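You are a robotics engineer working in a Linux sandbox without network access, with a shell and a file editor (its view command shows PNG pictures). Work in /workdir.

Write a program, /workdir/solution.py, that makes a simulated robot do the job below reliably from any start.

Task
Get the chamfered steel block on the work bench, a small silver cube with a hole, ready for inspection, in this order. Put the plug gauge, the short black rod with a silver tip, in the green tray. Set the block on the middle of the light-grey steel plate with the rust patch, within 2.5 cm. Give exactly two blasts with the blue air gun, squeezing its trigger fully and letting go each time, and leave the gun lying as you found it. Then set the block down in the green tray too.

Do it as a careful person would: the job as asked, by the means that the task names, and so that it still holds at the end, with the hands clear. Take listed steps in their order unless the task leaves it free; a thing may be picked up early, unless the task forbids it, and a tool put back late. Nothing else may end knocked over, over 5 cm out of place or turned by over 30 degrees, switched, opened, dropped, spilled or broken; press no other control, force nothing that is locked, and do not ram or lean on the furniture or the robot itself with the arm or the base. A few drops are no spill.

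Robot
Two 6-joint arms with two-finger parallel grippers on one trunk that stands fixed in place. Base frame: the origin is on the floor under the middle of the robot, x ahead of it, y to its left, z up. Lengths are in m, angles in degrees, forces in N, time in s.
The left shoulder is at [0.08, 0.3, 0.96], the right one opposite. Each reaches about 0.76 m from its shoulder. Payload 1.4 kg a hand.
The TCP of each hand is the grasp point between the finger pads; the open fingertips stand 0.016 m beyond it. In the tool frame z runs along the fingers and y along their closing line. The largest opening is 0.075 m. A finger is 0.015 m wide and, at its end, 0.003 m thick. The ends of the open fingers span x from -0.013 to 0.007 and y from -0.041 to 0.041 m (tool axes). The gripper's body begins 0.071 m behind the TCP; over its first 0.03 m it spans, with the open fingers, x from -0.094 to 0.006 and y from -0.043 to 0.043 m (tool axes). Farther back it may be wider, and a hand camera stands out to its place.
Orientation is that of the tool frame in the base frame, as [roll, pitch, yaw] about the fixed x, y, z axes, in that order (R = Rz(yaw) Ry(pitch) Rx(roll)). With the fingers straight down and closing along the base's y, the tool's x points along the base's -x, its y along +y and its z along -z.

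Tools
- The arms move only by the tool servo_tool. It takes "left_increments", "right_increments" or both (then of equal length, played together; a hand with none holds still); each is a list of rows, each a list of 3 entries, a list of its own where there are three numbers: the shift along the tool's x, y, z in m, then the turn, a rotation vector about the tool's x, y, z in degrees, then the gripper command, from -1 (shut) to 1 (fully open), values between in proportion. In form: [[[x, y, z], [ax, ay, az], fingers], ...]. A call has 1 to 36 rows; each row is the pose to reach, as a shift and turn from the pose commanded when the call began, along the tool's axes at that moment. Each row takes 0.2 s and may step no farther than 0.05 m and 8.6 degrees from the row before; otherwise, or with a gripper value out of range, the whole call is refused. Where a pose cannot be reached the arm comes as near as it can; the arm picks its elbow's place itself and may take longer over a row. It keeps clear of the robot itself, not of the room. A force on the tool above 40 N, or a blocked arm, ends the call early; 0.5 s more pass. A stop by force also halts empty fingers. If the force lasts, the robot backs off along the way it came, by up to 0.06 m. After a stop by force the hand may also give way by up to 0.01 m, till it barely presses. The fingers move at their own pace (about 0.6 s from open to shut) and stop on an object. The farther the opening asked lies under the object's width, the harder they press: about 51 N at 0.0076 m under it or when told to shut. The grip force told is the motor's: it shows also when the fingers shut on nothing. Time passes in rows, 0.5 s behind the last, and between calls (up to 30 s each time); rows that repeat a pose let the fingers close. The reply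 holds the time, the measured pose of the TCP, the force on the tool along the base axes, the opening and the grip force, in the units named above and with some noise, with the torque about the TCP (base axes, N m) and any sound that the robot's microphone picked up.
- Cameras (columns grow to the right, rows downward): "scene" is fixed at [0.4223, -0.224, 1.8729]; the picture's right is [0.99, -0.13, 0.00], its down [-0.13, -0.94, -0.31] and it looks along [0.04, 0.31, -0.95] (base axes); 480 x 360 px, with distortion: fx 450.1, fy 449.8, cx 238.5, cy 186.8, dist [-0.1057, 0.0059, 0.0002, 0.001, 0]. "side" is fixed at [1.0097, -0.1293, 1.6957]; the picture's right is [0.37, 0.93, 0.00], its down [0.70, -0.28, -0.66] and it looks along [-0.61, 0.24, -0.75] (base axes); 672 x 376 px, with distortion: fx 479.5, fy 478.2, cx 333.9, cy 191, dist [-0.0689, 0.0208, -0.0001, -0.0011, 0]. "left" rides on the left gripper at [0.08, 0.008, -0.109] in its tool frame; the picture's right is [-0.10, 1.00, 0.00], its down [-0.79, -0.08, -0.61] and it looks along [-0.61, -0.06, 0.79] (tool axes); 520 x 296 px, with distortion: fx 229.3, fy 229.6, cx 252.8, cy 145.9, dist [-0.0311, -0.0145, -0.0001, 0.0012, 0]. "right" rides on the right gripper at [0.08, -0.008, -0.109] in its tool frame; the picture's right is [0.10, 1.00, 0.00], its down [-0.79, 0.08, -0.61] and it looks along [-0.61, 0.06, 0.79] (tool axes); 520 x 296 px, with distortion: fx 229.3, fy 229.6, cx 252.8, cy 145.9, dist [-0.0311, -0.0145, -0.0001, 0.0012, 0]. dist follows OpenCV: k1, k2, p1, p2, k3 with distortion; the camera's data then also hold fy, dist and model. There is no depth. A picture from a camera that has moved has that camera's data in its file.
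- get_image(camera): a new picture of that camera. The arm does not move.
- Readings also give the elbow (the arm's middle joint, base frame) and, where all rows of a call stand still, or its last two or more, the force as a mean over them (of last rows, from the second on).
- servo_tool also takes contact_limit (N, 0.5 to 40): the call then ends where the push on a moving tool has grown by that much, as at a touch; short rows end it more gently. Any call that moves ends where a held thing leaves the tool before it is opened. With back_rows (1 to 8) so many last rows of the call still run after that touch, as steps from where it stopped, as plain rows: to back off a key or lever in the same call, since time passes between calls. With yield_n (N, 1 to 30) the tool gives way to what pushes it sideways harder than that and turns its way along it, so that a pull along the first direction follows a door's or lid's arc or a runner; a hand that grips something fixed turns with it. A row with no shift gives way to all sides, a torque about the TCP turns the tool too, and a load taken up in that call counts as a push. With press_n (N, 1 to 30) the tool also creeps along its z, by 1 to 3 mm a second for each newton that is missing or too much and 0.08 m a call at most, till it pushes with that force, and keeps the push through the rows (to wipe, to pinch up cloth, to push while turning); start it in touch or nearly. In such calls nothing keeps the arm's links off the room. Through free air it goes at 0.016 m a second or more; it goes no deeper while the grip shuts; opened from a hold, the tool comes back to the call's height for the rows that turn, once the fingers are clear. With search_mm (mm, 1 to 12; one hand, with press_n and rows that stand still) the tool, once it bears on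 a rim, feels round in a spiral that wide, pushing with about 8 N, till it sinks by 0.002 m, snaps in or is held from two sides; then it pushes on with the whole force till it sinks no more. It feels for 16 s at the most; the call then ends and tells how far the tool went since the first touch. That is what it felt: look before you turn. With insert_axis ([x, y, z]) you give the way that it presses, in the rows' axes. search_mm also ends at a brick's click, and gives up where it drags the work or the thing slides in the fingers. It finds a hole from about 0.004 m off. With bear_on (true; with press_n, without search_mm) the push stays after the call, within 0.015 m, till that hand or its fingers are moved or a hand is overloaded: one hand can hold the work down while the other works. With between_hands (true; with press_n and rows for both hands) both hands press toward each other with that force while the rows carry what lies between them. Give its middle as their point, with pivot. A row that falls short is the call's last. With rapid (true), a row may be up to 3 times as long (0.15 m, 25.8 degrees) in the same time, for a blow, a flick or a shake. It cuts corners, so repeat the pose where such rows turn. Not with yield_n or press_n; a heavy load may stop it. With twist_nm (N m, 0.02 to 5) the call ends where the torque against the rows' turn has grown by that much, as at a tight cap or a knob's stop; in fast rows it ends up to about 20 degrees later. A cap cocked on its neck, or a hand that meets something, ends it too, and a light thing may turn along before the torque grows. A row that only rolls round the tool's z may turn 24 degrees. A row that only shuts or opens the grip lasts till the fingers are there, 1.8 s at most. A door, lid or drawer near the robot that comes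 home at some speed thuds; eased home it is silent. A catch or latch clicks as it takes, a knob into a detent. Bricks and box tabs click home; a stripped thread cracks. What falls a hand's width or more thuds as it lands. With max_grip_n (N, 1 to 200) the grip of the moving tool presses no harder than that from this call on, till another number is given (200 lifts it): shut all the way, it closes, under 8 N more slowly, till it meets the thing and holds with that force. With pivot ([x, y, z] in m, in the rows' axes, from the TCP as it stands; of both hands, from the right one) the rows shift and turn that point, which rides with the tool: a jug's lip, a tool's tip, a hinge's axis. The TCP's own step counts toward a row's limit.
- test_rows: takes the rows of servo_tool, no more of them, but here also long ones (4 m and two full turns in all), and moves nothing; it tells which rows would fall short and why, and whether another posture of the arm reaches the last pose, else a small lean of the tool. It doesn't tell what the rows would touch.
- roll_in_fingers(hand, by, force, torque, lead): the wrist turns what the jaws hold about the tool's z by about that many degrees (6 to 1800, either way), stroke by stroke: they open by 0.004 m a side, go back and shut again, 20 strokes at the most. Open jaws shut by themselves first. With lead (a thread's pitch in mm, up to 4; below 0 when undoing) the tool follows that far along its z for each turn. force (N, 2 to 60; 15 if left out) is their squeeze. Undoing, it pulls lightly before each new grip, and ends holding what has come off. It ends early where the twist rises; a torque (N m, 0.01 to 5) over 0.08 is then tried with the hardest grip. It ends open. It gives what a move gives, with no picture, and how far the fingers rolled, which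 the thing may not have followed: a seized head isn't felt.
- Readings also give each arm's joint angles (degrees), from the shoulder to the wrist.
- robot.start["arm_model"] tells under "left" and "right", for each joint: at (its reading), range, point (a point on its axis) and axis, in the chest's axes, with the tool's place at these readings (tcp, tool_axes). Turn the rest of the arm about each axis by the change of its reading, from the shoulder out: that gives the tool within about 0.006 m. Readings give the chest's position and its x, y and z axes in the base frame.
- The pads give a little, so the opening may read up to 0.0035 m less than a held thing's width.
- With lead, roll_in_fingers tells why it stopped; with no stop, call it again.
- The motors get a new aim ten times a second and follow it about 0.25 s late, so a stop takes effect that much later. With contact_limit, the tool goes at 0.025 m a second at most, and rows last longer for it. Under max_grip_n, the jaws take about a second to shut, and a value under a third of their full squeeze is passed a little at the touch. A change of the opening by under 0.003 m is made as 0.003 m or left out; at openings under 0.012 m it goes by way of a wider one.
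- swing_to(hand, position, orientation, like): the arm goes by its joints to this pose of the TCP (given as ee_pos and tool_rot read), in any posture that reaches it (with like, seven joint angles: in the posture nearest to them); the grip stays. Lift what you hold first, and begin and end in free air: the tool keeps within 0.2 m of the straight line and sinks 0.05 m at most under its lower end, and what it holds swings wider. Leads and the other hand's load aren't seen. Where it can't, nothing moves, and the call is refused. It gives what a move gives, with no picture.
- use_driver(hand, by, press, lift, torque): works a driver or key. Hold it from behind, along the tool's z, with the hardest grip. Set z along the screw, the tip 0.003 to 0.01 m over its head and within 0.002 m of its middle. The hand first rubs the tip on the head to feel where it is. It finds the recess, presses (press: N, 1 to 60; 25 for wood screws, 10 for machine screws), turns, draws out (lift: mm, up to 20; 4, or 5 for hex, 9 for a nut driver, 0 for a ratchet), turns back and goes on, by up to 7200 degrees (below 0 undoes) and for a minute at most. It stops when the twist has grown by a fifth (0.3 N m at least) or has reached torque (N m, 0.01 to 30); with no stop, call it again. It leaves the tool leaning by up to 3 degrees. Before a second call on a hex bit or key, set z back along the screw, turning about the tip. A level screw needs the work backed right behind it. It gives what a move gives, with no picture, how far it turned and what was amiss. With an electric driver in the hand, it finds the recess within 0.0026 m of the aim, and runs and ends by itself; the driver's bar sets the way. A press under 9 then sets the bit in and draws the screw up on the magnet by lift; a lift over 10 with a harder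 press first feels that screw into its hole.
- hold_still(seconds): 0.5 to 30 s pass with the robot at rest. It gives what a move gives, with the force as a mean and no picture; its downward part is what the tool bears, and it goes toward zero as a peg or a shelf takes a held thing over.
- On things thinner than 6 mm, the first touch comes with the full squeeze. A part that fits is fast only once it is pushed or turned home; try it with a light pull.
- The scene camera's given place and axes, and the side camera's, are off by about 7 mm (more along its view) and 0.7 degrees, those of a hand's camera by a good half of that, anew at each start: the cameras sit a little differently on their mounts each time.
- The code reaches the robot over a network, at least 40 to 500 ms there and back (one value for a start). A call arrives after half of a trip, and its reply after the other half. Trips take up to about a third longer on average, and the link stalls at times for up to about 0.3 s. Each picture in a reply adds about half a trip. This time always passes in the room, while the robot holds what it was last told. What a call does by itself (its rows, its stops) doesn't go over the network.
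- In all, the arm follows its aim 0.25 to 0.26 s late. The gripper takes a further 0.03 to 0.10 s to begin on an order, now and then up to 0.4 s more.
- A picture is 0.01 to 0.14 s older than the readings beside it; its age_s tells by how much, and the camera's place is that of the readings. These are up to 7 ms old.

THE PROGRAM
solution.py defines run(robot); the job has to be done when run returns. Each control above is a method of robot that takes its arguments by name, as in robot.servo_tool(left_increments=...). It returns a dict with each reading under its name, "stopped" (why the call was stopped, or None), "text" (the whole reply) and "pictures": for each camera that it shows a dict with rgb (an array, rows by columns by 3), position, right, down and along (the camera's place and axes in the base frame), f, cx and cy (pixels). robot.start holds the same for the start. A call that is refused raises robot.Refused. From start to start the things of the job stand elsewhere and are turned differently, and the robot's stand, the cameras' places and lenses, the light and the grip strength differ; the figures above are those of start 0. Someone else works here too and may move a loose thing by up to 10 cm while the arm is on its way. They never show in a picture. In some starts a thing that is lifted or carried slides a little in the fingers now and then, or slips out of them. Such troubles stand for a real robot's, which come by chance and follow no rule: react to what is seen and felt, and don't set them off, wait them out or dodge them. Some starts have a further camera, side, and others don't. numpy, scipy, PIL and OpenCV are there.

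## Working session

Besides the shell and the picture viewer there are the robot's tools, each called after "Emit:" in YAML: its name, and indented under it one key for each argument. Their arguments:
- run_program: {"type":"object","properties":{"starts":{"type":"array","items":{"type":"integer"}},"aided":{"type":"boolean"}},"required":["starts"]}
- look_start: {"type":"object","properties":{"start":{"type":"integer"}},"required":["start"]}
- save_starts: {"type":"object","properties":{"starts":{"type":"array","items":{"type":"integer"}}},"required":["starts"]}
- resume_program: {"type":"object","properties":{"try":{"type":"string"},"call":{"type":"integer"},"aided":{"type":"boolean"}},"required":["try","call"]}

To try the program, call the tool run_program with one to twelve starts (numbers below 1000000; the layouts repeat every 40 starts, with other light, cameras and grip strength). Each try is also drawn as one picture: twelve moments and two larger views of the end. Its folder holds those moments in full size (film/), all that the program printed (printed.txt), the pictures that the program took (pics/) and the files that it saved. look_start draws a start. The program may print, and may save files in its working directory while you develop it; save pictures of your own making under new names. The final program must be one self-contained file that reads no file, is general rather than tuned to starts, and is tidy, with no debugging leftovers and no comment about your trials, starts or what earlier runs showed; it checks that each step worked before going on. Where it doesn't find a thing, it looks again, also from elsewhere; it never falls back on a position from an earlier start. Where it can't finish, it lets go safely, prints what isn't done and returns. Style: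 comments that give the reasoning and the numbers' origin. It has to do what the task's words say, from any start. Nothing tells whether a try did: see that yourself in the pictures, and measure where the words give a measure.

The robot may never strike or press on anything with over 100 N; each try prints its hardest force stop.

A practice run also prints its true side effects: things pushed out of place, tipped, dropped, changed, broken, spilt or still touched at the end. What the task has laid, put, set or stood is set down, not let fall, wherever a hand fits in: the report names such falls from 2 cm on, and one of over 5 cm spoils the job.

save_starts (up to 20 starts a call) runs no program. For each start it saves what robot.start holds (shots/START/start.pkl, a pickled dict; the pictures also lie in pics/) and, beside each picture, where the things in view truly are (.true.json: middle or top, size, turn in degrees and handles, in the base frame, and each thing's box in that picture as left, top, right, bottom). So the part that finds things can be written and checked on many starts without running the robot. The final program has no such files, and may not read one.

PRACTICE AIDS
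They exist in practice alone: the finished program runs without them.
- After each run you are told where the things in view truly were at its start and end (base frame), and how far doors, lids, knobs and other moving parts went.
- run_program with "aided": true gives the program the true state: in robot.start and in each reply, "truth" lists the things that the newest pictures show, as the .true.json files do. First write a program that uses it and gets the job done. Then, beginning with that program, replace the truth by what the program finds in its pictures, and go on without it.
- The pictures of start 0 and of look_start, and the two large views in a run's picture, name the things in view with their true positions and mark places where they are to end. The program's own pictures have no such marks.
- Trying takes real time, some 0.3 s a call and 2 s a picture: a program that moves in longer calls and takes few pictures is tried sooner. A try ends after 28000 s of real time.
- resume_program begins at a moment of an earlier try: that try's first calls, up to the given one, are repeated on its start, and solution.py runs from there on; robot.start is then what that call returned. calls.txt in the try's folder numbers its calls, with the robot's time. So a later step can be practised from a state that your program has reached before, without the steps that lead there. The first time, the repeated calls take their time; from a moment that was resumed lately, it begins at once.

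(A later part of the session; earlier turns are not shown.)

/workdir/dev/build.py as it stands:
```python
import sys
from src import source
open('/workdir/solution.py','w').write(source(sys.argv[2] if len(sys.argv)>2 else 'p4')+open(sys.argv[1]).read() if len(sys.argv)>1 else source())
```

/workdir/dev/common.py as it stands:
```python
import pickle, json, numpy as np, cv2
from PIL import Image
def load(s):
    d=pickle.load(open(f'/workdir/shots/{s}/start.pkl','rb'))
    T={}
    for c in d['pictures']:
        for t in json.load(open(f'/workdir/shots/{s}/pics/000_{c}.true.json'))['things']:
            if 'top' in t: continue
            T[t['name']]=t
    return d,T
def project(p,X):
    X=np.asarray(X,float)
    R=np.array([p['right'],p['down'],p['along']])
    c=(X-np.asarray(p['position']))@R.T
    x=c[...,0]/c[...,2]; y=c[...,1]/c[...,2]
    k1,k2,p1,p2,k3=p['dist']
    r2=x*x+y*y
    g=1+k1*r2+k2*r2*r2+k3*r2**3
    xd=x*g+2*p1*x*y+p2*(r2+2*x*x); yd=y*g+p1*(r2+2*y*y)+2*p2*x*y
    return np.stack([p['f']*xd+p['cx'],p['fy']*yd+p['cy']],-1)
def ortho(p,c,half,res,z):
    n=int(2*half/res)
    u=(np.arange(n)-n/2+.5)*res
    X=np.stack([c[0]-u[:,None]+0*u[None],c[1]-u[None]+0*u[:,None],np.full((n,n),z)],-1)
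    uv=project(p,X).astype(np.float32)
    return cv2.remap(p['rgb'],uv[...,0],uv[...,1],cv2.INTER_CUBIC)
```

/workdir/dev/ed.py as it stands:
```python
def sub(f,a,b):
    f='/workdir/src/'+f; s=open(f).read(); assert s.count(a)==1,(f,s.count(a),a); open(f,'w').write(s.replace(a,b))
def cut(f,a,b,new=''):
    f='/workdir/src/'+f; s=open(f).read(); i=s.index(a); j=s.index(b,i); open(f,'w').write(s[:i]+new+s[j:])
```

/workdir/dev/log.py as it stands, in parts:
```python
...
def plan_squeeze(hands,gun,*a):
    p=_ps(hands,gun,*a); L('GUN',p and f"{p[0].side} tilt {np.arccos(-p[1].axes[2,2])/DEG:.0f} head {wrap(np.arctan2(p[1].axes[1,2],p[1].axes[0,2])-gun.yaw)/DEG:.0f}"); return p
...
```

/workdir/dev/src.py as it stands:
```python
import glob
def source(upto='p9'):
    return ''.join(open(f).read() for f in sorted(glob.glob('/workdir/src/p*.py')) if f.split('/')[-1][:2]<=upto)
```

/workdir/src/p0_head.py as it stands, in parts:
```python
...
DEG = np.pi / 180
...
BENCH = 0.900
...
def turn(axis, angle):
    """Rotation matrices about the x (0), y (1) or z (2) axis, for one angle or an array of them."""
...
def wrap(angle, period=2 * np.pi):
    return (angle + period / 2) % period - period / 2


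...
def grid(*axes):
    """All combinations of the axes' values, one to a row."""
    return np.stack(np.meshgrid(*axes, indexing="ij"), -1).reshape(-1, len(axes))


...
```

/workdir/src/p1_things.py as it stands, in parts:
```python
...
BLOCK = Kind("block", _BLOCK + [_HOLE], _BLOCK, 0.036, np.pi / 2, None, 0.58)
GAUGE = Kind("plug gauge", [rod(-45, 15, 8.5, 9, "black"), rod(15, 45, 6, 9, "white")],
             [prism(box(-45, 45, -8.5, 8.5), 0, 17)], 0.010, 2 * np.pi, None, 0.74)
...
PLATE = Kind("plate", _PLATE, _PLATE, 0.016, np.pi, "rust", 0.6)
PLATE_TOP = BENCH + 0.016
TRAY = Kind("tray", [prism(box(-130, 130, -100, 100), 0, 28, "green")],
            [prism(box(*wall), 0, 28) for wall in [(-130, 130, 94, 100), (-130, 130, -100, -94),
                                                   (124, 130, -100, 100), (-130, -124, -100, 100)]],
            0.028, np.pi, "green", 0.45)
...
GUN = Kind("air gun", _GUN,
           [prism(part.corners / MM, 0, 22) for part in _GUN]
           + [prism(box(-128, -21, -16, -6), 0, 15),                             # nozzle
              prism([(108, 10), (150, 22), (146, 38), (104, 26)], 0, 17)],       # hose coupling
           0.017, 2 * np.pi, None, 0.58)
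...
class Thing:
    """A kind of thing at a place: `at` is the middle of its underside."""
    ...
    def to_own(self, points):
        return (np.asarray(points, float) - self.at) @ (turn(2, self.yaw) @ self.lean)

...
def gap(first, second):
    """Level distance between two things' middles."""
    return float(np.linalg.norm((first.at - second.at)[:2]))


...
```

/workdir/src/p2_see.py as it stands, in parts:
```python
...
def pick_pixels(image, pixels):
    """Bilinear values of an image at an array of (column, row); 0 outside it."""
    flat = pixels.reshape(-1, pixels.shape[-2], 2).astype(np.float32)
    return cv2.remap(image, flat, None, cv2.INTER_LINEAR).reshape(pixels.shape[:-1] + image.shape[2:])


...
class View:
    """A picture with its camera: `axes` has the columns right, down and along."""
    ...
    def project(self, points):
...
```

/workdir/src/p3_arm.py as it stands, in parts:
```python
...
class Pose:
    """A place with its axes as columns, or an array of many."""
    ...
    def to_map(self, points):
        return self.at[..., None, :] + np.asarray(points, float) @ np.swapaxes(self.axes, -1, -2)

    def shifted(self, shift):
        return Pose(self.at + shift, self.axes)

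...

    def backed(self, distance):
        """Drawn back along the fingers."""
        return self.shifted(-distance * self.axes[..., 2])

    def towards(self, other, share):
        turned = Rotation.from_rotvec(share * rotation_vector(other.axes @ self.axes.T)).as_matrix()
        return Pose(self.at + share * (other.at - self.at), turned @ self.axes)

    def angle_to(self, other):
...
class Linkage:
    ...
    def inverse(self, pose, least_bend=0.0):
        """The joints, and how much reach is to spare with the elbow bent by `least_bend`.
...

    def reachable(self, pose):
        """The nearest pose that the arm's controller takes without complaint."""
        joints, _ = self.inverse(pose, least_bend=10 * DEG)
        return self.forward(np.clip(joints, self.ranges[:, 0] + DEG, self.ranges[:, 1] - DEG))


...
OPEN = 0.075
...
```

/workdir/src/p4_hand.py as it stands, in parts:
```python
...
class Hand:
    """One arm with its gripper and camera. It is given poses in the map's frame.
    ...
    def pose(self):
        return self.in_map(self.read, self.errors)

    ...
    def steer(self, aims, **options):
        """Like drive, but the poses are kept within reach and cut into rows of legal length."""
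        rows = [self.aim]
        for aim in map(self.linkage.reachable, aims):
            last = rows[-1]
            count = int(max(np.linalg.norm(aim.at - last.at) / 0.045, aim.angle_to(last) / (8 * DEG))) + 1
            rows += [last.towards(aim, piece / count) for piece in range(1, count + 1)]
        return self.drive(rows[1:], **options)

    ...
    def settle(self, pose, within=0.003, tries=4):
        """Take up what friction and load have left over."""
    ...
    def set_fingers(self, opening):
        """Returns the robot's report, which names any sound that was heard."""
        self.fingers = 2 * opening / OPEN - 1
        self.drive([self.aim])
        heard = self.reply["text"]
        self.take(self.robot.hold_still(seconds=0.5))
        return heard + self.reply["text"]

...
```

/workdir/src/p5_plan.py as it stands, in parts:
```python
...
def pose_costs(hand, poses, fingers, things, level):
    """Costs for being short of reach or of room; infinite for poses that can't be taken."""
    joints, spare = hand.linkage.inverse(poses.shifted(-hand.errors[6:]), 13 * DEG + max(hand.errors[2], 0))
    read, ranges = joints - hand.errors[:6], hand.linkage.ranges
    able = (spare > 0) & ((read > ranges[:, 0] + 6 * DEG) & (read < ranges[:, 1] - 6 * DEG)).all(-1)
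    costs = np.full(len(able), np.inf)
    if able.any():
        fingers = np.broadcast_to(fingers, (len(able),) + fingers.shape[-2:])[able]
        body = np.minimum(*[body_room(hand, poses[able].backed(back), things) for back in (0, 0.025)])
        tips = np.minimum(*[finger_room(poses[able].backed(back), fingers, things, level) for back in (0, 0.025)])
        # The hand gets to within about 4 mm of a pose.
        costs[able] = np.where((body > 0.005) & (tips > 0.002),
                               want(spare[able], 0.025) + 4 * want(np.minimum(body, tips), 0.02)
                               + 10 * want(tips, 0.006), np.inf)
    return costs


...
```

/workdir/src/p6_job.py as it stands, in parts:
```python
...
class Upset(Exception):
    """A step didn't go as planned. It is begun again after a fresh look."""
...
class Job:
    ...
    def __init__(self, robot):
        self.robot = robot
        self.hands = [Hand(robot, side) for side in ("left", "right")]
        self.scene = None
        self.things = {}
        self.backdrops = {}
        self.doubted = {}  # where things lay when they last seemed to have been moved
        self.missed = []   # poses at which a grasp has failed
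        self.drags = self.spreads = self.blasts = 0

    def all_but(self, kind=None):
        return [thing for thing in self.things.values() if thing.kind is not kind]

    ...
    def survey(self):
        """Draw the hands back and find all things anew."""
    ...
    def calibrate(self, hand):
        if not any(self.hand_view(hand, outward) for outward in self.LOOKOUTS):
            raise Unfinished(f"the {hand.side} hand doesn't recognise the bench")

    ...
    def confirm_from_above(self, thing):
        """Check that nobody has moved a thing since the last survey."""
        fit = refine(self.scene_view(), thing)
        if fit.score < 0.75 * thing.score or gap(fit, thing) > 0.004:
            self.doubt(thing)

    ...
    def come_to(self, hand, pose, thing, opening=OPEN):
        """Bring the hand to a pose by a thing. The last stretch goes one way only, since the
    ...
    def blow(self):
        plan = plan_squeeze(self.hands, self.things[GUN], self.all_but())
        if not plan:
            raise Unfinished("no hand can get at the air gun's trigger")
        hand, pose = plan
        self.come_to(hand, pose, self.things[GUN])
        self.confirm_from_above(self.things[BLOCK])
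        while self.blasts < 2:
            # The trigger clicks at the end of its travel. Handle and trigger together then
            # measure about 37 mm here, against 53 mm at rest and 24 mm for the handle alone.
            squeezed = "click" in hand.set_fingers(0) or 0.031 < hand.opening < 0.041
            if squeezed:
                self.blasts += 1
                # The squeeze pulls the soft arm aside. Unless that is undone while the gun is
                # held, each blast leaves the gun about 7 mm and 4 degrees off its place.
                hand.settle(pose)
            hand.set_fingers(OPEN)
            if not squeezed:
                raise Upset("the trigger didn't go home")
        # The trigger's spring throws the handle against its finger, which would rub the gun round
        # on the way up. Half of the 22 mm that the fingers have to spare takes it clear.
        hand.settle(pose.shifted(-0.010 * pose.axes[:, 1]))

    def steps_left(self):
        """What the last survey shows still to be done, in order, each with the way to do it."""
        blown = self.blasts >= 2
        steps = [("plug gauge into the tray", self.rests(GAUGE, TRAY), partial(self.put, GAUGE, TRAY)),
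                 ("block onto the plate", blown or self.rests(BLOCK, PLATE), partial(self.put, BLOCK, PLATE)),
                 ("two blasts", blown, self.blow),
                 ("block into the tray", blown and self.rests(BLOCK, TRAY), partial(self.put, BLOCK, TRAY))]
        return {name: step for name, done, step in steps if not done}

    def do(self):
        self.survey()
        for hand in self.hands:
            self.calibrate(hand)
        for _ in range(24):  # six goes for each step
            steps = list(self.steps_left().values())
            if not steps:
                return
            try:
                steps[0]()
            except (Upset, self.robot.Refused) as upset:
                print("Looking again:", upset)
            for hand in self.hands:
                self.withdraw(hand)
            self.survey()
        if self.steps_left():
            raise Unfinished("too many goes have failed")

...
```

```bash
cd /workdir/dev; python3 - <<'E'
from ed import *
sub('p3_arm.py','''    def reachable(self, pose):
        """The nearest pose that the arm's controller takes without complaint."""
        joints, _ = self.inverse(pose, least_bend=10 * DEG)
''','''    def reachable(self, pose, least_bend):
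        """The nearest pose that the arm's controller takes without complaint."""
        joints, _ = self.inverse(pose, least_bend)
''')
sub('p4_hand.py','''        rows = [self.aim]
        for aim in map(self.linkage.reachable, aims):
            last = rows[-1]
''','''        # Near a straight elbow, small torques read as huge forces, which stop an arm that lifts
        # the block. Keeping it bent by 28 degrees instead of 10 costs 16 mm of reach.
        laden = self.fingers == -1 and self.opening > 0.03
        rows = [self.aim]
        for aim in (self.linkage.reachable(aim, (28 if laden else 10) * DEG) for aim in aims):
            last = rows[-1]
''')
cut('p6_job.py','        hand, pose = plan\n        self.come_to(hand, pose, self.things[GUN])','    def steps_left(self):','''        hand, pose = plan
        self.come_to(hand, pose, gun)
        self.confirm_from_above(self.things[BLOCK])
        # The squeeze pulls the soft arm aside, and a hand may have brushed the hose before. While
        # the gun is held it is therefore put back as it was found, unless that is so far off that
        # someone else must have moved it. Letting go turns it by about -5 degrees.
        found = self.gun_as_found if gap(self.gun_as_found, gun) < 0.04 else gun
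        home = Pose(found.to_map(gun.to_own(pose.at)), turn(2, found.yaw - gun.yaw + 5 * DEG) @ pose.axes)
        while self.blasts < 2:
            # The trigger clicks at the end of its travel. Handle and trigger together then
            # measure about 37 mm here, against 53 mm at rest and 24 mm for the handle alone.
            squeezed = "click" in hand.set_fingers(0) or 0.031 < hand.opening < 0.041
            if squeezed:
                self.blasts += 1
                hand.settle(home)
            hand.set_fingers(OPEN)
            if not squeezed:
                raise Upset("the trigger didn't go home")
        # The trigger's spring throws the handle against its finger, which would rub the gun round
        # on the way up. Half of the 22 mm that the fingers have to spare takes it clear.
        hand.settle(home.shifted(-0.010 * home.axes[:, 1]))

''')
sub('p6_job.py','        plan = plan_squeeze(self.hands, self.things[GUN], self.all_but())','        gun = self.things[GUN]\n        plan = plan_squeeze(self.hands, gun, self.all_but())')
sub('p6_job.py','        self.survey()\n        for hand in self.hands:\n            self.calibrate(hand)','        self.survey()\n        self.gun_as_found = self.things[GUN]\n        for hand in self.hands:\n            self.calibrate(hand)')
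sub('p6_job.py','        self.scene = None\n','        self.scene = self.gun_as_found = None\n')
E
python3 build.py log.py p9
```

```text
(no output)
```

Emit:
run_program:
  starts: [38,15,26,23]
  aided: true

```text
start 38: the program ran to its end; ended at 287 s after 225 calls; force stops 0; side effects: none; picture: runs/031_start38/film.png
truly, at the start (base frame, m): plug gauge middle [0.56, 0.05, 0.925], turned 180.0 degrees; green tray middle [0.552, 0.332, 0.914], turned 96.0 degrees; chamfered steel block middle [0.724, -0.149, 0.918], turned -85.0 degrees; steel plate middle [0.56, 0.05, 0.908], turned -90.0 degrees; blue air gun trigger middle [0.584, -0.129, 0.91], turned to -0.0 degrees (shut 0.0, open 14.0); green tray top [0.552, 0.332, 0.902], turned 95.0 degrees; air blow gun middle [0.552, -0.145, 0.911], turned -1.0 degrees; steel slug middle [0.521, 0.53, 0.908], turned 180.0 degrees; scrap tin middle [0.54, 0.53, 0.93], turned -180.0 degrees; steel slug middle [0.54, 0.549, 0.908], turned -180.0 degrees; steel slug middle [0.559, 0.53, 0.908], turned 180.0 degrees
truly, at the end (base frame, m): plug gauge middle [0.569, 0.369, 0.912], turned -171.0 degrees; green tray middle [0.552, 0.332, 0.914], turned 96.0 degrees; chamfered steel block middle [0.535, 0.266, 0.922], turned -2.0 degrees; steel plate middle [0.56, 0.05, 0.908], turned -90.0 degrees; blue air gun trigger middle [0.585, -0.138, 0.91], turned to -0.0 degrees (shut 0.0, open 14.0); green tray top [0.552, 0.332, 0.902], turned 95.0 degrees; steel slug middle [0.521, 0.53, 0.908], turned 180.0 degrees; scrap tin middle [0.54, 0.53, 0.93], turned -180.0 degrees; steel slug middle [0.54, 0.549, 0.908], turned -180.0 degrees; steel slug middle [0.559, 0.53, 0.908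], turned 180.0 degrees; air blow gun middle [0.552, -0.153, 0.911], turned -4.0 degrees; wire brush middle [0.63, 0.71, 0.92], turned -100.0 degrees; vice jaw middle [0.788, 0.41, 0.943], slid to 0.0 (shut -0.03, open 0.052)
truly, parts that move: blue air gun trigger turns from 0 (shut) to 14 (open) degrees: -0 at the start, -0 to 14 on the way, -0 at the end; vice jaw slides from -30 (shut) to 52 (open) mm: 0 at the start, 0 to 0 on the way, 0 at the end; vice crank turns from 0 (shut) to 360 (open) degrees: 0 at the start, 0 to 0 on the way, 0 at the end
Looking again: the fingers didn't close on the block
Done: the plug gauge and the block are in the tray, and two blasts were given.

start 15: the program ran to its end; ended at 262 s after 191 calls; force stops 1, the hardest at 40 N; side effects: none; picture: runs/031_start15/film.png
truly, at the start (base frame, m): plug gauge middle [0.56, 0.1, 0.925], turned 180.0 degrees; green tray middle [0.641, 0.3, 0.914], turned 167.0 degrees; chamfered steel block middle [0.733, 0.08, 0.918], turned 147.0 degrees; steel plate middle [0.56, 0.1, 0.908], turned -90.0 degrees; blue air gun trigger middle [0.586, -0.08, 0.91], turned to -0.0 degrees (shut 0.0, open 14.0); green tray top [0.641, 0.3, 0.902], turned 166.0 degrees; air blow gun middle [0.553, -0.095, 0.911], turned -4.0 degrees; scrap tin middle [0.54, 0.58, 0.93], turned -180.0 degrees; vice jaw middle [0.788, 0.46, 0.943], slid to 0.0 (shut -0.03, open 0.052)
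truly, at the end (base frame, m): plug gauge middle [0.69, 0.323, 0.912], turned -178.0 degrees; green tray middle [0.641, 0.3, 0.914], turned 167.0 degrees; chamfered steel block middle [0.591, 0.278, 0.922], turned 179.0 degrees; steel plate middle [0.56, 0.1, 0.908], turned -90.0 degrees; blue air gun trigger middle [0.584, -0.083, 0.91], turned to -0.0 degrees (shut 0.0, open 14.0); green tray top [0.641, 0.3, 0.902], turned 166.0 degrees; scrap tin middle [0.54, 0.58, 0.93], turned -180.0 degrees; air blow gun middle [0.549, -0.094, 0.911], turned -9.0 degrees; wire brush middle [0.63, 0.76, 0.92], turned -100.0 degrees; vice jaw middle [0.788, 0.46, 0.943], slid to 0.0 (shut -0.03, open 0.052)
truly, parts that move: blue air gun trigger turns from 0 (shut) to 14 (open) degrees: -0 at the start, -0 to 14 on the way, -0 at the end; vice jaw slides from -30 (shut) to 52 (open) mm: 0 at the start, 0 to 0 on the way, 0 at the end; vice crank turns from 0 (shut) to 360 (open) degrees: 0 at the start, 0 to 0 on the way, 0 at the end
Looking again: stopped in row 1 (left hand): the force on the tool passed its limit at 40 N (the readings are from after the stop); the commanded pose is now the measured one
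Done: the plug gauge and the block are in the tray, and two blasts were given.

start 26: the program ran to its end; ended at 214 s after 167 calls; force stops 0; side effects: none; picture: runs/031_start26/film.png
truly, at the start (base frame, m): plug gauge middle [0.51, -0.05, 0.925], turned 180.0 degrees; green tray middle [0.551, 0.146, 0.914], turned 1.0 degrees; chamfered steel block middle [0.671, -0.196, 0.918], turned 120.0 degrees; steel plate middle [0.51, -0.05, 0.908], turned -90.0 degrees; blue air gun trigger middle [0.547, -0.245, 0.91], turned to -0.0 degrees (shut 0.0, open 14.0); green tray top [0.551, 0.146, 0.902], turned 0.0 degrees; steel slug middle [0.471, 0.43, 0.908], turned 180.0 degrees; steel slug middle [0.49, 0.411, 0.908], turned 180.0 degrees; scrap tin middle [0.49, 0.43, 0.93], turned -180.0 degrees; steel slug middle [0.49, 0.449, 0.908], turned -180.0 degrees; steel slug middle [0.509, 0.43, 0.908], turned 180.0 degrees; air blow gun middle [0.511, -0.243, 0.911], turned -30.0 degrees; wire brush middle [0.58, 0.61, 0.92], turned -100.0 degrees; vice jaw middle [0.738, 0.31, 0.943], slid to 0.0 (shut -0.03, open 0.052)
truly, at the end (base frame, m): plug gauge middle [0.601, 0.105, 0.912], turned 169.0 degrees; green tray middle [0.551, 0.146, 0.914], turned 1.0 degrees; chamfered steel block middle [0.496, 0.109, 0.922], turned 155.0 degrees; steel plate middle [0.51, -0.05, 0.908], turned -90.0 degrees; blue air gun trigger middle [0.549, -0.247, 0.91], turned to -0.0 degrees (shut 0.0, open 14.0); green tray top [0.551, 0.146, 0.902], turned 0.0 degrees; steel slug middle [0.471, 0.43, 0.908], turned 180.0 degrees; scrap tin middle [0.49, 0.43, 0.93], turned -180.0 degrees; steel slug middle [0.49, 0.411, 0.908], turned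 180.0 degrees; steel slug middle [0.49, 0.449, 0.908], turned -180.0 degrees; steel slug middle [0.509, 0.43, 0.908], turned 180.0 degrees; air blow gun middle [0.513, -0.251, 0.911], turned -22.0 degrees; wire brush middle [0.58, 0.61, 0.92], turned -100.0 degrees; vice jaw middle [0.738, 0.31, 0.943], slid to 0.0 (shut -0.03, open 0.052)
truly, parts that move: blue air gun trigger turns from 0 (shut) to 14 (open) degrees: -0 at the start, -0 to 14 on the way, -0 at the end; vice jaw slides from -30 (shut) to 52 (open) mm: 0 at the start, 0 to 0 on the way, 0 at the end; vice crank turns from 0 (shut) to 360 (open) degrees: 0 at the start, 0 to 0 on the way, 0 at the end
Done: the plug gauge and the block are in the tray, and two blasts were given.

start 23: the program ran to its end; ended at 211 s after 160 calls; force stops 0; side effects: none; picture: runs/031_start23/film.png
truly, at the start (base frame, m): plug gauge middle [0.51, -0.05, 0.925], turned 180.0 degrees; green tray middle [0.536, 0.146, 0.914], turned 5.0 degrees; chamfered steel block middle [0.474, -0.162, 0.918], turned -116.0 degrees; steel plate middle [0.51, -0.05, 0.908], turned -90.0 degrees; blue air gun trigger middle [0.536, -0.23, 0.91], turned to -0.0 degrees (shut 0.0, open 14.0); green tray top [0.536, 0.146, 0.902], turned 4.0 degrees; steel slug middle [0.471, 0.43, 0.908], turned 180.0 degrees; steel slug middle [0.49, 0.411, 0.908], turned 180.0 degrees; scrap tin middle [0.49, 0.43, 0.93], turned -180.0 degrees; steel slug middle [0.49, 0.449, 0.908], turned -180.0 degrees; steel slug middle [0.509, 0.43, 0.908], turned 180.0 degrees; air blow gun middle [0.503, -0.245, 0.911], turned -4.0 degrees; wire brush middle [0.58, 0.61, 0.92], turned -100.0 degrees; vice jaw middle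 [0.738, 0.31, 0.943], slid to 0.0 (shut -0.03, open 0.052)
truly, at the end (base frame, m): plug gauge middle [0.581, 0.169, 0.912], turned 165.0 degrees; green tray middle [0.536, 0.146, 0.914], turned 5.0 degrees; chamfered steel block middle [0.496, 0.112, 0.922], turned -114.0 degrees; steel plate middle [0.51, -0.05, 0.908], turned -90.0 degrees; blue air gun trigger middle [0.531, -0.237, 0.91], turned to -0.0 degrees (shut 0.0, open 14.0); green tray top [0.536, 0.146, 0.902], turned 4.0 degrees; steel slug middle [0.471, 0.43, 0.908], turned 180.0 degrees; scrap tin middle [0.49, 0.43, 0.93], turned -180.0 degrees; steel slug middle [0.49, 0.411, 0.908], turned 180.0 degrees; steel slug middle [0.49, 0.449, 0.908], turned -180.0 degrees; steel slug middle [0.509, 0.43, 0.908], turned 180.0 degrees; air blow gun middle [0.498, -0.251, 0.911], turned -5.0 degrees; wire brush middle [0.58, 0.61, 0.92], turned -100.0 degrees; vice jaw middle [0.738, 0.31, 0.943], slid to 0.0 (shut -0.03, open 0.052)
truly, parts that move: blue air gun trigger turns from 0 (shut) to 14 (open) degrees: -0 at the start, -0 to 14 on the way, -0 at the end; vice jaw slides from -30 (shut) to 52 (open) mm: 0 at the start, 0 to 0 on the way, 0 at the end; vice crank turns from 0 (shut) to 360 (open) degrees: 0 at the start, 0 to 0 on the way, 0 at the end
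Done: the plug gauge and the block are in the tray, and two blasts were given.
```

```bash
cd /workdir/dev; python3 rep.py 31 | cut -c1-700;  awk '/PLAN block plate/{f=1} f{print} /!!/&&f{exit}' ../runs/031_start38/log.txt | cut -c1-130; grep SURVEY ../runs/031_start38/log.txt | sed 's/plate \[[^|]*| tray[^|]*|//;s/plug[^|]*|//'; echo; awk '/PLAN block plate/{f=1} f&&/fingers 0 /{g=1} g{print} /^ down/&&g{exit}' ../runs/031_start15/log.txt | cut -c1-130
```

```text
031_start23 [p>t l c1.3 t40] 0.75 0.76 op17.0 0^49 2^44 0^47 0^41 1^19 F0.85/1 dz-2.0 [b>p r c0.0 t30] 0.82 0.81 op41.9 0^33 0^40 0^29 F0.77/1 dz0.3 [GUN right tilt 30 head 35] 0.71 0.64 ab0.98/0 <click> op36.2 <click> op35.4 [b>t l c1.0 t35] 0.83 0.77 op41.8 0^44 0^50 0^45 0^45 F0.87/0 dz0.0 gunyaw ['356'] ['356']
031_start38 [p>t l c1.6 t35] 0.81 0.81 op14.8 1^45 1^42 1^43 1^42 1^44 0^26 F0.75/1 dz-1.3 [b>p r c4.8 t58] 0.36 ab1.00/0 0.37 ab1.01/0 op0.0 !! put the fingers didn't close on the block [NONE] [DRAG right tilt 70 xz [ 0.23 -0.92 -0.32] way [-48.  14.  -0.]] 0.68 0.65 dz-4.7 [b>p r c4.4 t55] 0.47 ab1.00/0 0.35 ab1.01/1 op42.0 3^37 3^44 3^38 4^28 3^32 F0.89/1 dz5.0 [GUN right tilt 44 head 35] 0.61 0.56 ab0.99/0 <click> op36.4 <click> op37.8 [b>t l c1.2 t35] 0.74 0.60 op42.0 4^45 4^47 3^46 2^44 2^44 F0.75/2 dz-2.1 gunyaw ['-2'] ['355']
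031_start15 [p>t l c1.6 t40] 0.66 0.58 op17.0 1^45 2^56 0^42 1^45 2^51 F0.80/1 dz-2.0 [b>p l c4.7 t58] 0.42 ab0.99/0 LOOKFAIL 0.52 !! put stopped in row 1 (left hand): the force on the tool passed its limit at 40 N (the r [b>p l c4.9 t58] 0.39 ab1.00/1 LOOKFAIL 0.46 ab0.93/0 op41.9 3^29 6^50 3^30 3^38 F0.83/1 dz-0.7 [GUN right tilt 35 head 35] 0.68 0.65 ab1.00/0 <click> op38.7 <click> op37.4 [b>t l c0.9 t30] 0.81 0.79 op41.9 2^44 2^45 2^42 0^47 F0.77/3 dz-3.1 gunyaw ['354'] ['348']
031_start26 [p>t l c1.3 t35] 0.78 0.74 op14.7 0^40 0^45 0^39 1^43 F0.77/1 dz-0.7 [b>p r c1.3 t44] 0.73 0.61 op41.8 1^32 1^40 2^33 2^32 2^31 F0.76/0 dz1.2 [GUN right tilt 30 head 35] 0.71 0.70 ab1.00/1 <click> op37.4 <click> op39.5 [b>t l c0.9 t35] 0.73 0.65 op42.0 3^46 3^46 3^49 3^43 F0.77/1 dz-0.4 gunyaw ['330'] ['336']
PLAN block plate right cost 4.8 tilt 58 grasp [-9. -2. 30.] spot [ 0.  0. 16.] swing 54 open 75
  move r t84.3 at [ 637.8 -157.1 1030.8] tilt 57.0 lead [ 4.  6. -2.] op 75.0  err [-1.5 -9.   0.8] 1.0
  move r t85.5 at [ 643.8 -143.9  983.7] tilt 59.0 lead [ -0.   2. -10.] op 75.0  err [4.5 4.2 8.7] 1.2
 look True [-0.8 -0.3 -1.4] [-1.  0.  3.]
 fit block [-1. -1.  0.] 4 s0.36
 above block 1.00 gap 0
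  move r t88.6 at [ 672.4 -140.7  944.8] tilt 57.8 lead [ 4.  3. -4.] op 75.0  err [-4.2 -0.9 -6.4] 0.9
 look True [-0.2 -1.3 -0.5] [-1.  0.  3.]
 fit block [6. 2. 0.] 0 s0.37
 above block 1.01 gap 0
  move r t91.7 at [ 691.  -140.5  940.2] tilt 57.1 lead [ 5.  7. -3.] op 75.0  err [-0.5 -4.  -1.4] 1.2
  move r t92.6 at [ 701.8 -137.4  936. ] tilt 57.7 lead [ 4. 10. -3.] op 75.0  err [ 0.4 -3.1  0.7] 0.6
  move r t93.6 at [ 711.  -134.   932.5] tilt 58.1 lead [ 3. 12. -6.] op 75.0  err [ 1.3 -1.5  2.5] 0.5
 fingers 0 r t95.9 at [ 711.7 -132.1  932.8] tilt 58.4 lead [ 2. 10. -6.] op 0.0  35.6 
!! put the fingers didn't close on the block
SURVEY  air gun [ 551. -125.  900.] -2 s0.76 |  block [ 719. -131.  900.] 4 s0.84
SURVEY  air gun [ 551. -125.  900.] -2 s0.76 |  block [ 719. -131.  900.] 4 s0.84
SURVEY  air gun [ 592. -133.  900.] 324 s0.75 |  block [ 759. -133.  900.] 36 s0.84
SURVEY  air gun [ 593. -132.  900.] 323 s0.75 |  block [ 714. -123.  900.] 33 s0.86
SURVEY  air gun [ 590. -134.  900.] 324 s0.74 |  block [562.  68. 916.] 57 s0.82
SURVEY  air gun [ 550. -134.  900.] 355 s0.75 |  block [562.  68. 916.] 57 s0.82
SURVEY  air gun [ 550. -134.  900.] 355 s0.75 |  block [529. 285. 904.] 88 s0.80

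 fingers 0 l t133.7 at [714.8  92.5 927.3] tilt 58.1 lead [ 5. -0.  2.] op 41.9  60.2 
  move l t134.7 at [692.4  99.2 906.6] tilt 54.4 lead [ 9. -2. 37.] op 41.9  err [-22.4   6.7 -34.8] 3.8
  move l t135.9 at [699.9  96.7 927.8] tilt 58.0 lead [11. -2. 31.] op 41.9  err [-14.9   4.2   7.2] 0.1
  move l t137.0 at [697.9  97.5 929.8] tilt 57.5 lead [ 8. -2. 43.] op 41.9  err [-17.   5. -12.] 0.6
  move l t138.2 at [691.1  99.  932.1] tilt 56.0 lead [12. -3. 55.] op 41.9  err [-23.7   6.5 -11.7] 2.2
  move l t139.3 at [689.6 100.  931.9] tilt 55.7 lead [15. -5. 71.] op 41.9  err [-25.2   7.5 -14.2] 2.5
  move l t140.6 at [689.9  99.9 939.1] tilt 56.3 lead [18. -6. 78.] op 41.9  err [-25.    7.4  -6.8] 1.9
  move l t141.8 at [693.3  99.  954.4] tilt 58.3 lead [15. -6. 77.] op 41.9  err [-21.5   6.5   1.4] 0.4
  move l t142.9 at [691.1  98.6 956.4] tilt 58.0 lead [14. -5. 80.] op 41.9  err [-23.8   6.1  -1.9] 0.2
 slide 3 under 929
  move l t144.5 at [642.  102.  977.9] tilt 59.4 lead [14. -4. 60.] op 41.9  err [ 1.2 -0.7 19.5] 2.0
 slide 6 under 950
  move l t146.1 at [586.8 108.5 952.4] tilt 57.2 lead [18. -6. 66.] op 41.9  err [-4.4  2.1 -5.9] 1.9
  move l t147.1 at [586.9 108.4 957.8] tilt 57.8 lead [18. -6. 67.] op 41.9  err [ 0.1 -0.2 -0.5] 0.6
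 slide 3 under 930
  move l t148.7 at [541.1 110.9 965.3] tilt 57.8 lead [17. -6. 60.] op 41.9  err [ 0.7 -0.   7. ] 1.0
 slide 3 under 938
 FIND plate plate [553. 106. 900.] -0 s0.83 gap 1
  move l t150.7 at [539.7 110.5 958. ] tilt 58.8 lead [18. -6. 53.] op 41.9  err [-0.7 -0.3  6.7] 0.8
  move l t151.9 at [539.1 111.5 953.4] tilt 59.2 lead [19. -7. 45.] op 41.9  err [-1.3  0.6  7.3] 1.2
  move l t153.0 at [539.5 110.4 945.6] tilt 58.6 lead [21. -6. 41.] op 41.9  err [-0.9 -0.5  4.3] 0.6
  move l t154.2 at [544.3 108.7 945. ] tilt 60.0 lead [17. -4. 29.] op 41.9  err [ 4.  -2.2 11.4] 1.9
  move l t155.4 at [544.3 107.5 944.7] tilt 60.2 lead [14. -1. 17.] op 41.9  err [ 3.9 -3.4 11.7] 2.1
  move l t156.5 at [544.8 108.8 944. ] tilt 60.2 lead [10.  1.  5.] op 41.9  err [ 4.4 -2.1 11.3] 2.1
  move l t157.7 at [544.8 108.7 943. ] tilt 60.1 lead [ 6.  3. -6.] op 41.9  err [ 4.4 -2.2 11. ] 2.1
  move l t158.6 at [544.7 108.5 942.6] tilt 59.9 lead [  3.   5. -12.] op 41.9  err [ 4.3 -2.4  5.5] 1.8
 down l t158.6 at [544.7 108.5 942.6] tilt 59.9 lead [  3.   5. -12.] op 41.9  dz -0.7
```

```bash
cd /workdir/dev; python3 - <<'E'
import json,glob,numpy as np,cv2
ims=[]
from src import source
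exec(source('p9'))
from PIL import Image
def pic(f):
    p=json.load(open(f[:-4]+'.json')); p['rgb']=np.array(Image.open(f).convert('RGB')); return p
rows=[]
for s in range(40):
    f=glob.glob(f'../shots/{s}/pics/*scene.true.json')[0]; T=json.load(open(f)); T=T if isinstance(T,list) else T.get('things',T)
    g=[t for t in T if t['name']=='air blow gun']; b=[t for t in T if 'block' in t['name']]
    if not g or not b: print(s,'hidden'); continue
    g,b=g[0],b[0]; c=np.array(g.get('centre',g.get('middle'))); R=turn(2,g['yaw']*DEG)
    rel=(np.array(b['centre'])-c)@R*1000; rows.append((np.hypot(rel[0]-160,rel[1]-20),s,rel[:2].round(),f,c))
rows.sort(key=lambda r:r[0])
for d,s,rel,f,c in rows[:8]:
    print(s,rel,end='; ')
    v=View(pic(f.replace('.true.json','.png')))
    xs=c[0]+np.arange(.32,-.1,-.0014); ys=c[1]+np.arange(.18,-.28,-.0014)
    P=grid(xs,ys,[.91]).reshape(len(xs),len(ys),3); ims.append(pick_pixels(v.rgb,v.project(P))[...,::-1])
cv2.imwrite('o.png',np.vstack([np.hstack(ims[:4]),np.hstack(ims[4:])]))
E
```

```text
38 [172.  -1.]; 19 [173.  63.]; 3 [155.  88.]; 4 [199.  78.]; 14 [146.  88.]; 32 [121.  83.]; 22 [112.  77.]; 17 [130.  95.]; 
```

View /workdir/dev/o.png

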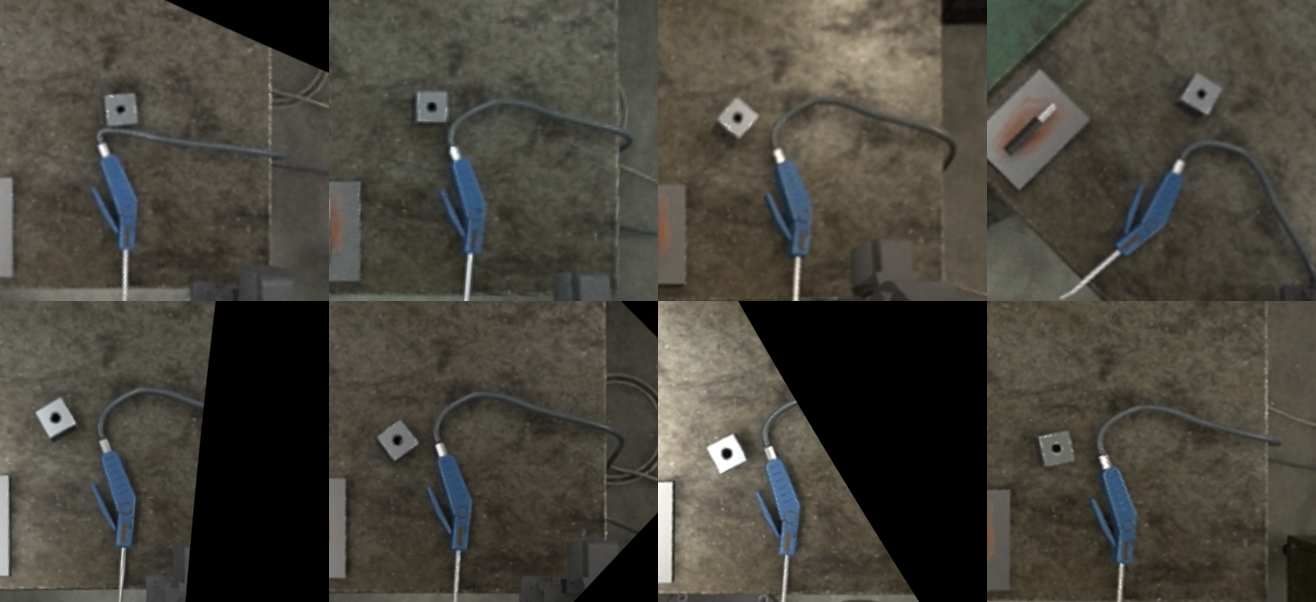

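```bash
cd /workdir/dev; python3 - <<'E'
from ed import *
cut('p3_arm.py','    def backed(self, distance):','    def towards(','''    def backed(self, distance):
        """Drawn back along the fingers, but at 45 degrees to the bench or more, so that even a
        flat hand comes in over what lies in front of a thing, such as the air hose."""
        way = -self.axes[..., 2]
        way[..., 2] = np.maximum(way[..., 2], np.hypot(way[..., 0], way[..., 1]))
        return self.shifted(distance * way / np.linalg.norm(way, axis=-1, keepdims=True))

''')
sub('p5_plan.py','''    joints, spare = hand.linkage.inverse(poses.shifted(-hand.errors[6:]), 13 * DEG + max(hand.errors[2], 0))
''','''    # The elbow stays bent by 20 degrees, both truly and by its reading; see Hand.steer.
    joints, spare = hand.linkage.inverse(poses.shifted(-hand.errors[6:]), 20 * DEG + max(hand.errors[2], 0))
''')
sub('p6_job.py','gap(self.gun_as_found, gun) < 0.04','gap(self.gun_as_found, gun) < 0.06')
E
cat t_plan.py; sed -n 1,30p t_first.py
```

```text
import sys,time
from src import source
exec(source('p5'))
from common import load
N={'plug gauge':(GAUGE,180),'chamfered steel block':(BLOCK,0),'steel plate':(PLATE,90),'green tray':(TRAY,0),'air blow gun':(GUN,-2)}
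class Rb: pass
def truth(T):
    return {k:Thing(k,np.array([*T[n]['centre'][:2],PLATE_TOP if k is GAUGE else BENCH]),(T[n]['yaw']+dy)*DEG) for n,(k,dy) in N.items()}
def tilt(p): return np.arccos(-p.axes[2,2])/DEG
def head(p): return np.arctan2(p.axes[1,2],p.axes[0,2])
if __name__=='__main__':
  for s in range(int(sys.argv[1]),int(sys.argv[2])):
    d,T=load(s); rb=Rb(); rb.start=d; H=[Hand(rb,x) for x in('left','right')]; W=truth(T); t0=time.time()
    o=f'{s:2d}'
    for k,t in ((GAUGE,TRAY),(BLOCK,PLATE),(GUN,None),(BLOCK,TRAY)):
        if k is GUN:
            q=plan_squeeze(H,W[GUN],list(W.values())); o+=' | gun '+(f'{q[0].side[0]} t{tilt(q[1]):.0f} {wrap(head(q[1])-W[GUN].yaw)/DEG:3.0f} c{body_room(q[0],q[1],list(W.values()))*1000:3.0f}' if q else 'NONE'); continue
        kf=None
        if k is GAUGE:
            hh=min(H,key=lambda h:np.linalg.norm(h.linkage.base-W[TRAY].at))
            q=plan_transfer(H,Thing(BLOCK,W[PLATE].at+UP*.016,hh.bearing(W[PLATE].at)),W[TRAY],[W[x] for x in (PLATE,TRAY,GUN)]); kf=q and q.spot
        for n in range(5):
            p=plan_transfer(H,W[k],W[t],list(W.values()),kf)
            if p or t is not PLATE: break
            q=plan_drag(H,W[k],[W[x] for x in W if x is not k])
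            if not q: break
            o+=f' D{tilt(q[1]):.0f}/{np.linalg.norm(q[2])*1000:.0f}'; W[k]=replace(W[k],at=W[k].at+q[2])
        if p is None:
            o+=' | NONE'; W[k]=Thing(k,W[t].at+UP*.016,.8); continue
        o+=f' | {p.hand.side[0]} t{tilt(p.grasp):.0f} h{(p.grasp.at[2]-W[k].at[2])*1000:.0f} o{p.opening*1000:.0f} c{p.cost:.1f}'
        W[k]=Thing(k,p.spot,head(p.grasp)+p.swing)
    print(o,round(time.time()-t0),flush=True)
"""first survey on the saved starts"""
import sys,time
from multiprocessing import Pool
from src import source
exec(source('p9'))
from common import load
N={'steel plate':(PLATE,90),'green tray':(TRAY,0),'air blow gun':(GUN,-2),'plug gauge':(GAUGE,180),'chamfered steel block':(BLOCK,0)}
class Rb:
    def get_image(s,camera): return s.start
def one(s):
    d,T=load(s); rb=Rb(); rb.start=d; j=Job(rb); j.scene=v=j.scene_view(); E=[]
    for n,(k,dy) in N.items():
        f=j.find(v,k)
        if not f: return s,None,k.name
        j.things[k]=f; E.append([*((f.at[:2]-T[n]['centre'][:2])*1000),np.degrees(wrap(f.yaw-(T[n]['yaw']+dy)*DEG,k.symmetry)),f.score*(two_toned(v,f) if k is GAUGE else 1)])
    E=np.array(E); E[:,:2]-=np.median(E[:,:2],0); return s,E,None
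R=Pool(2).map(one,[int(a) for a in sys.argv[1:]] or range(40))
np.set_printoptions(precision=2,suppress=True,linewidth=150)
print('missing',[(s,m) for s,E,m in R if m]); E=np.array([E for s,E,m in R if not m])
print('max abs err\n',abs(E[...,:3]).max(0).T); print('min score',E[...,3].min(0))
```

```bash
cd /workdir/dev; cat > t_plan.py <<'E'
"""dry run of the planner (through Job.put) on the true layouts"""
import sys,time
from multiprocessing import Pool
from src import source
exec(source('p9'))
from common import load
N={'steel plate':(PLATE,90),'green tray':(TRAY,0),'air blow gun':(GUN,-2),'plug gauge':(GAUGE,180),'chamfered steel block':(BLOCK,0)}
class Rb: pass
def tilt(p): return np.arccos(-p.axes[2,2])/DEG
def head(p): return np.arctan2(p.axes[1,2],p.axes[0,2])
def one(s):
    d,T=load(s); rb=Rb(); rb.start=d; j=Job(rb); o=[]
    j.things={k:Thing(k,np.array([*T[n]['centre'][:2],PLATE_TOP if k is GAUGE else BENCH]),(T[n]['yaw']+dy)*DEG) for n,(k,dy) in N.items()}
    def carry(p,t):
        o.append(f'{p.hand.side[0]}{tilt(p.grasp):.0f}c{p.cost:.1f}'); j.things[t.kind]=Thing(t.kind,p.spot,head(p.grasp)+p.swing)
    def drag(h,p,way):
        o.append(f'D{tilt(p):.0f}/{np.linalg.norm(way)*1000:.0f}'); j.drags+=1; j.things[BLOCK]=replace(j.things[BLOCK],at=j.things[BLOCK].at+way)
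    def blow():
        q=plan_squeeze(j.hands,j.things[GUN],j.all_but()); o.append(f'G{tilt(q[1]):.0f}/{wrap(head(q[1])-j.things[GUN].yaw)/DEG:.0f}' if q else 'GNONE'); j.blasts=2
    j.carry,j.drag,j.blow=carry,drag,blow
    try:
        for _ in range(10):
            st=list(j.steps_left().values())
            if not st: break
            st[0]()
    except Unfinished as e: o.append('FAIL '+str(e))
    return f'{s}: '+' '.join(o)
print(' | '.join(Pool(2).map(one,[int(a) for a in sys.argv[1:]] or range(40))))
E
time python3 t_plan.py
```

```text
0: l30c1.1 r44c0.7 G30/35 l30c0.7 | 1: l40c1.2 r48c3.4 G30/35 l30c0.9 | 2: l40c1.5 r40c0.3 G35/35 l40c1.0 | 3: l40c1.3 r44c1.7 G30/35 l35c0.8 | 4: l55c20.0 r55c3.9 G30/35 FAIL no hand can take the block to the tray | 5: l48c1.8 r48c0.9 G35/35 l44c1.1 | 6: l40c1.6 r48c1.1 G30/35 l35c1.0 | 7: l40c1.5 r44c1.9 G30/35 l35c1.0 | 8: l40c1.2 r55c2.9 G35/35 l40c0.9 | 9: l40c1.2 r30c0.1 G30/35 l30c0.8 | 10: l48c2.9 FAIL no hand can take the block to the plate | 11: l40c1.3 r40c0.3 G35/35 l40c0.9 | 12: l48c2.3 r48c1.5 G44/35 l48c1.4 | 13: l30c1.1 r35c0.4 G30/35 l30c0.9 | 14: l40c1.5 r55c3.7 G35/35 l40c1.0 | 15: l40c1.9 D66/50 l52c1.8 G40/35 l30c0.9 | 16: l30c1.1 r35c0.1 G30/35 l30c0.7 | 17: l40c1.8 D70/50 r55c2.5 G44/35 l44c1.2 | 18: l40c1.5 r40c0.3 G35/35 l40c1.1 | 19: l30c1.4 r48c1.6 G30/35 l30c0.8 | 20: l40c1.6 r44c0.6 G30/35 l35c0.9 | 21: l40c1.3 D64/50 r52c2.9 G35/35 l40c1.0 | 22: l30c1.1 r40c0.9 G30/35 l30c0.7 | 23: l40c1.3 r30c0.0 G30/35 l35c0.9 | 24: l40c1.3 D72/50 r55c2.7 G35/35 l40c0.9 | 25: l40c1.4 l58c6.4 G35/35 l40c1.0 | 26: l40c1.3 r44c1.1 G30/35 l35c0.9 | 27: l48c1.9 r48c1.4 G44/35 l48c1.5 | 28: l40c1.0 r44c1.2 G30/35 l35c0.8 | 29: l48c2.9 FAIL no hand can take the block to the plate | 30: l40c1.3 D72/50 r55c5.3 G35/35 l40c0.9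 | 31: l48c2.3 r48c2.4 G44/35 l48c1.6 | 32: l40c1.1 r48c4.4 G35/35 l35c0.8 | 33: l40c1.5 r52c1.0 G30/35 l35c1.0 | 34: l48c1.8 r48c3.6 G35/35 l44c1.2 | 35: l48c2.2 r52c1.7 G35/35 l44c1.3 | 36: l35c1.0 D64/50 r55c3.1 G30/35 l30c0.8 | 37: l35c1.3 D62/50 l48c2.3 G40/35 l30c0.8 | 38: l35c1.7 r55c4.7 G35/35 l35c1.2 | 39: l35c1.2 D64/50 l55c2.7 G35/35 l35c0.8
real	2m25.275s
user	4m38.462s
sys	0m3.375s
```

```bash
cd /workdir; ls; wc -l src/*; cat dev/build.py; cat dev/t_plan.py
```

```text
dev
pics
runs
shots
solution.py
src
start0
   64 src/p0_head.py
  140 src/p1_things.py
  234 src/p2_see.py
  116 src/p3_arm.py
  311 src/p4_hand.py
  254 src/p5_plan.py
  340 src/p6_job.py
 1459 total
import sys
from src import source
open('/workdir/solution.py','w').write(source(sys.argv[2] if len(sys.argv)>2 else 'p4')+open(sys.argv[1]).read() if len(sys.argv)>1 else source())
"""dry run of the planner (through Job.put) on the true layouts"""
import sys,time
from multiprocessing import Pool
from src import source
exec(source('p9'))
from common import load
N={'steel plate':(PLATE,90),'green tray':(TRAY,0),'air blow gun':(GUN,-2),'plug gauge':(GAUGE,180),'chamfered steel block':(BLOCK,0)}
class Rb: pass
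def tilt(p): return np.arccos(-p.axes[2,2])/DEG
def head(p): return np.arctan2(p.axes[1,2],p.axes[0,2])
def one(s):
    d,T=load(s); rb=Rb(); rb.start=d; j=Job(rb); o=[]
    j.things={k:Thing(k,np.array([*T[n]['centre'][:2],PLATE_TOP if k is GAUGE else BENCH]),(T[n]['yaw']+dy)*DEG) for n,(k,dy) in N.items()}
    def carry(p,t):
        o.append(f'{p.hand.side[0]}{tilt(p.grasp):.0f}c{p.cost:.1f}'); j.things[t.kind]=Thing(t.kind,p.spot,head(p.grasp)+p.swing)
    def drag(h,p,way):
        o.append(f'D{tilt(p):.0f}/{np.linalg.norm(way)*1000:.0f}'); j.drags+=1; j.things[BLOCK]=replace(j.things[BLOCK],at=j.things[BLOCK].at+way)
    def blow():
        q=plan_squeeze(j.hands,j.things[GUN],j.all_but()); o.append(f'G{tilt(q[1]):.0f}/{wrap(head(q[1])-j.things[GUN].yaw)/DEG:.0f}' if q else 'GNONE'); j.blasts=2
    j.carry,j.drag,j.blow=carry,drag,blow
    try:
        for _ in range(10):
            st=list(j.steps_left().values())
            if not st: break
            st[0]()
    except Unfinished as e: o.append('FAIL '+str(e))
    return f'{s}: '+' '.join(o)
print(' | '.join(Pool(2).map(one,[int(a) for a in sys.argv[1:]] or range(40))))
```

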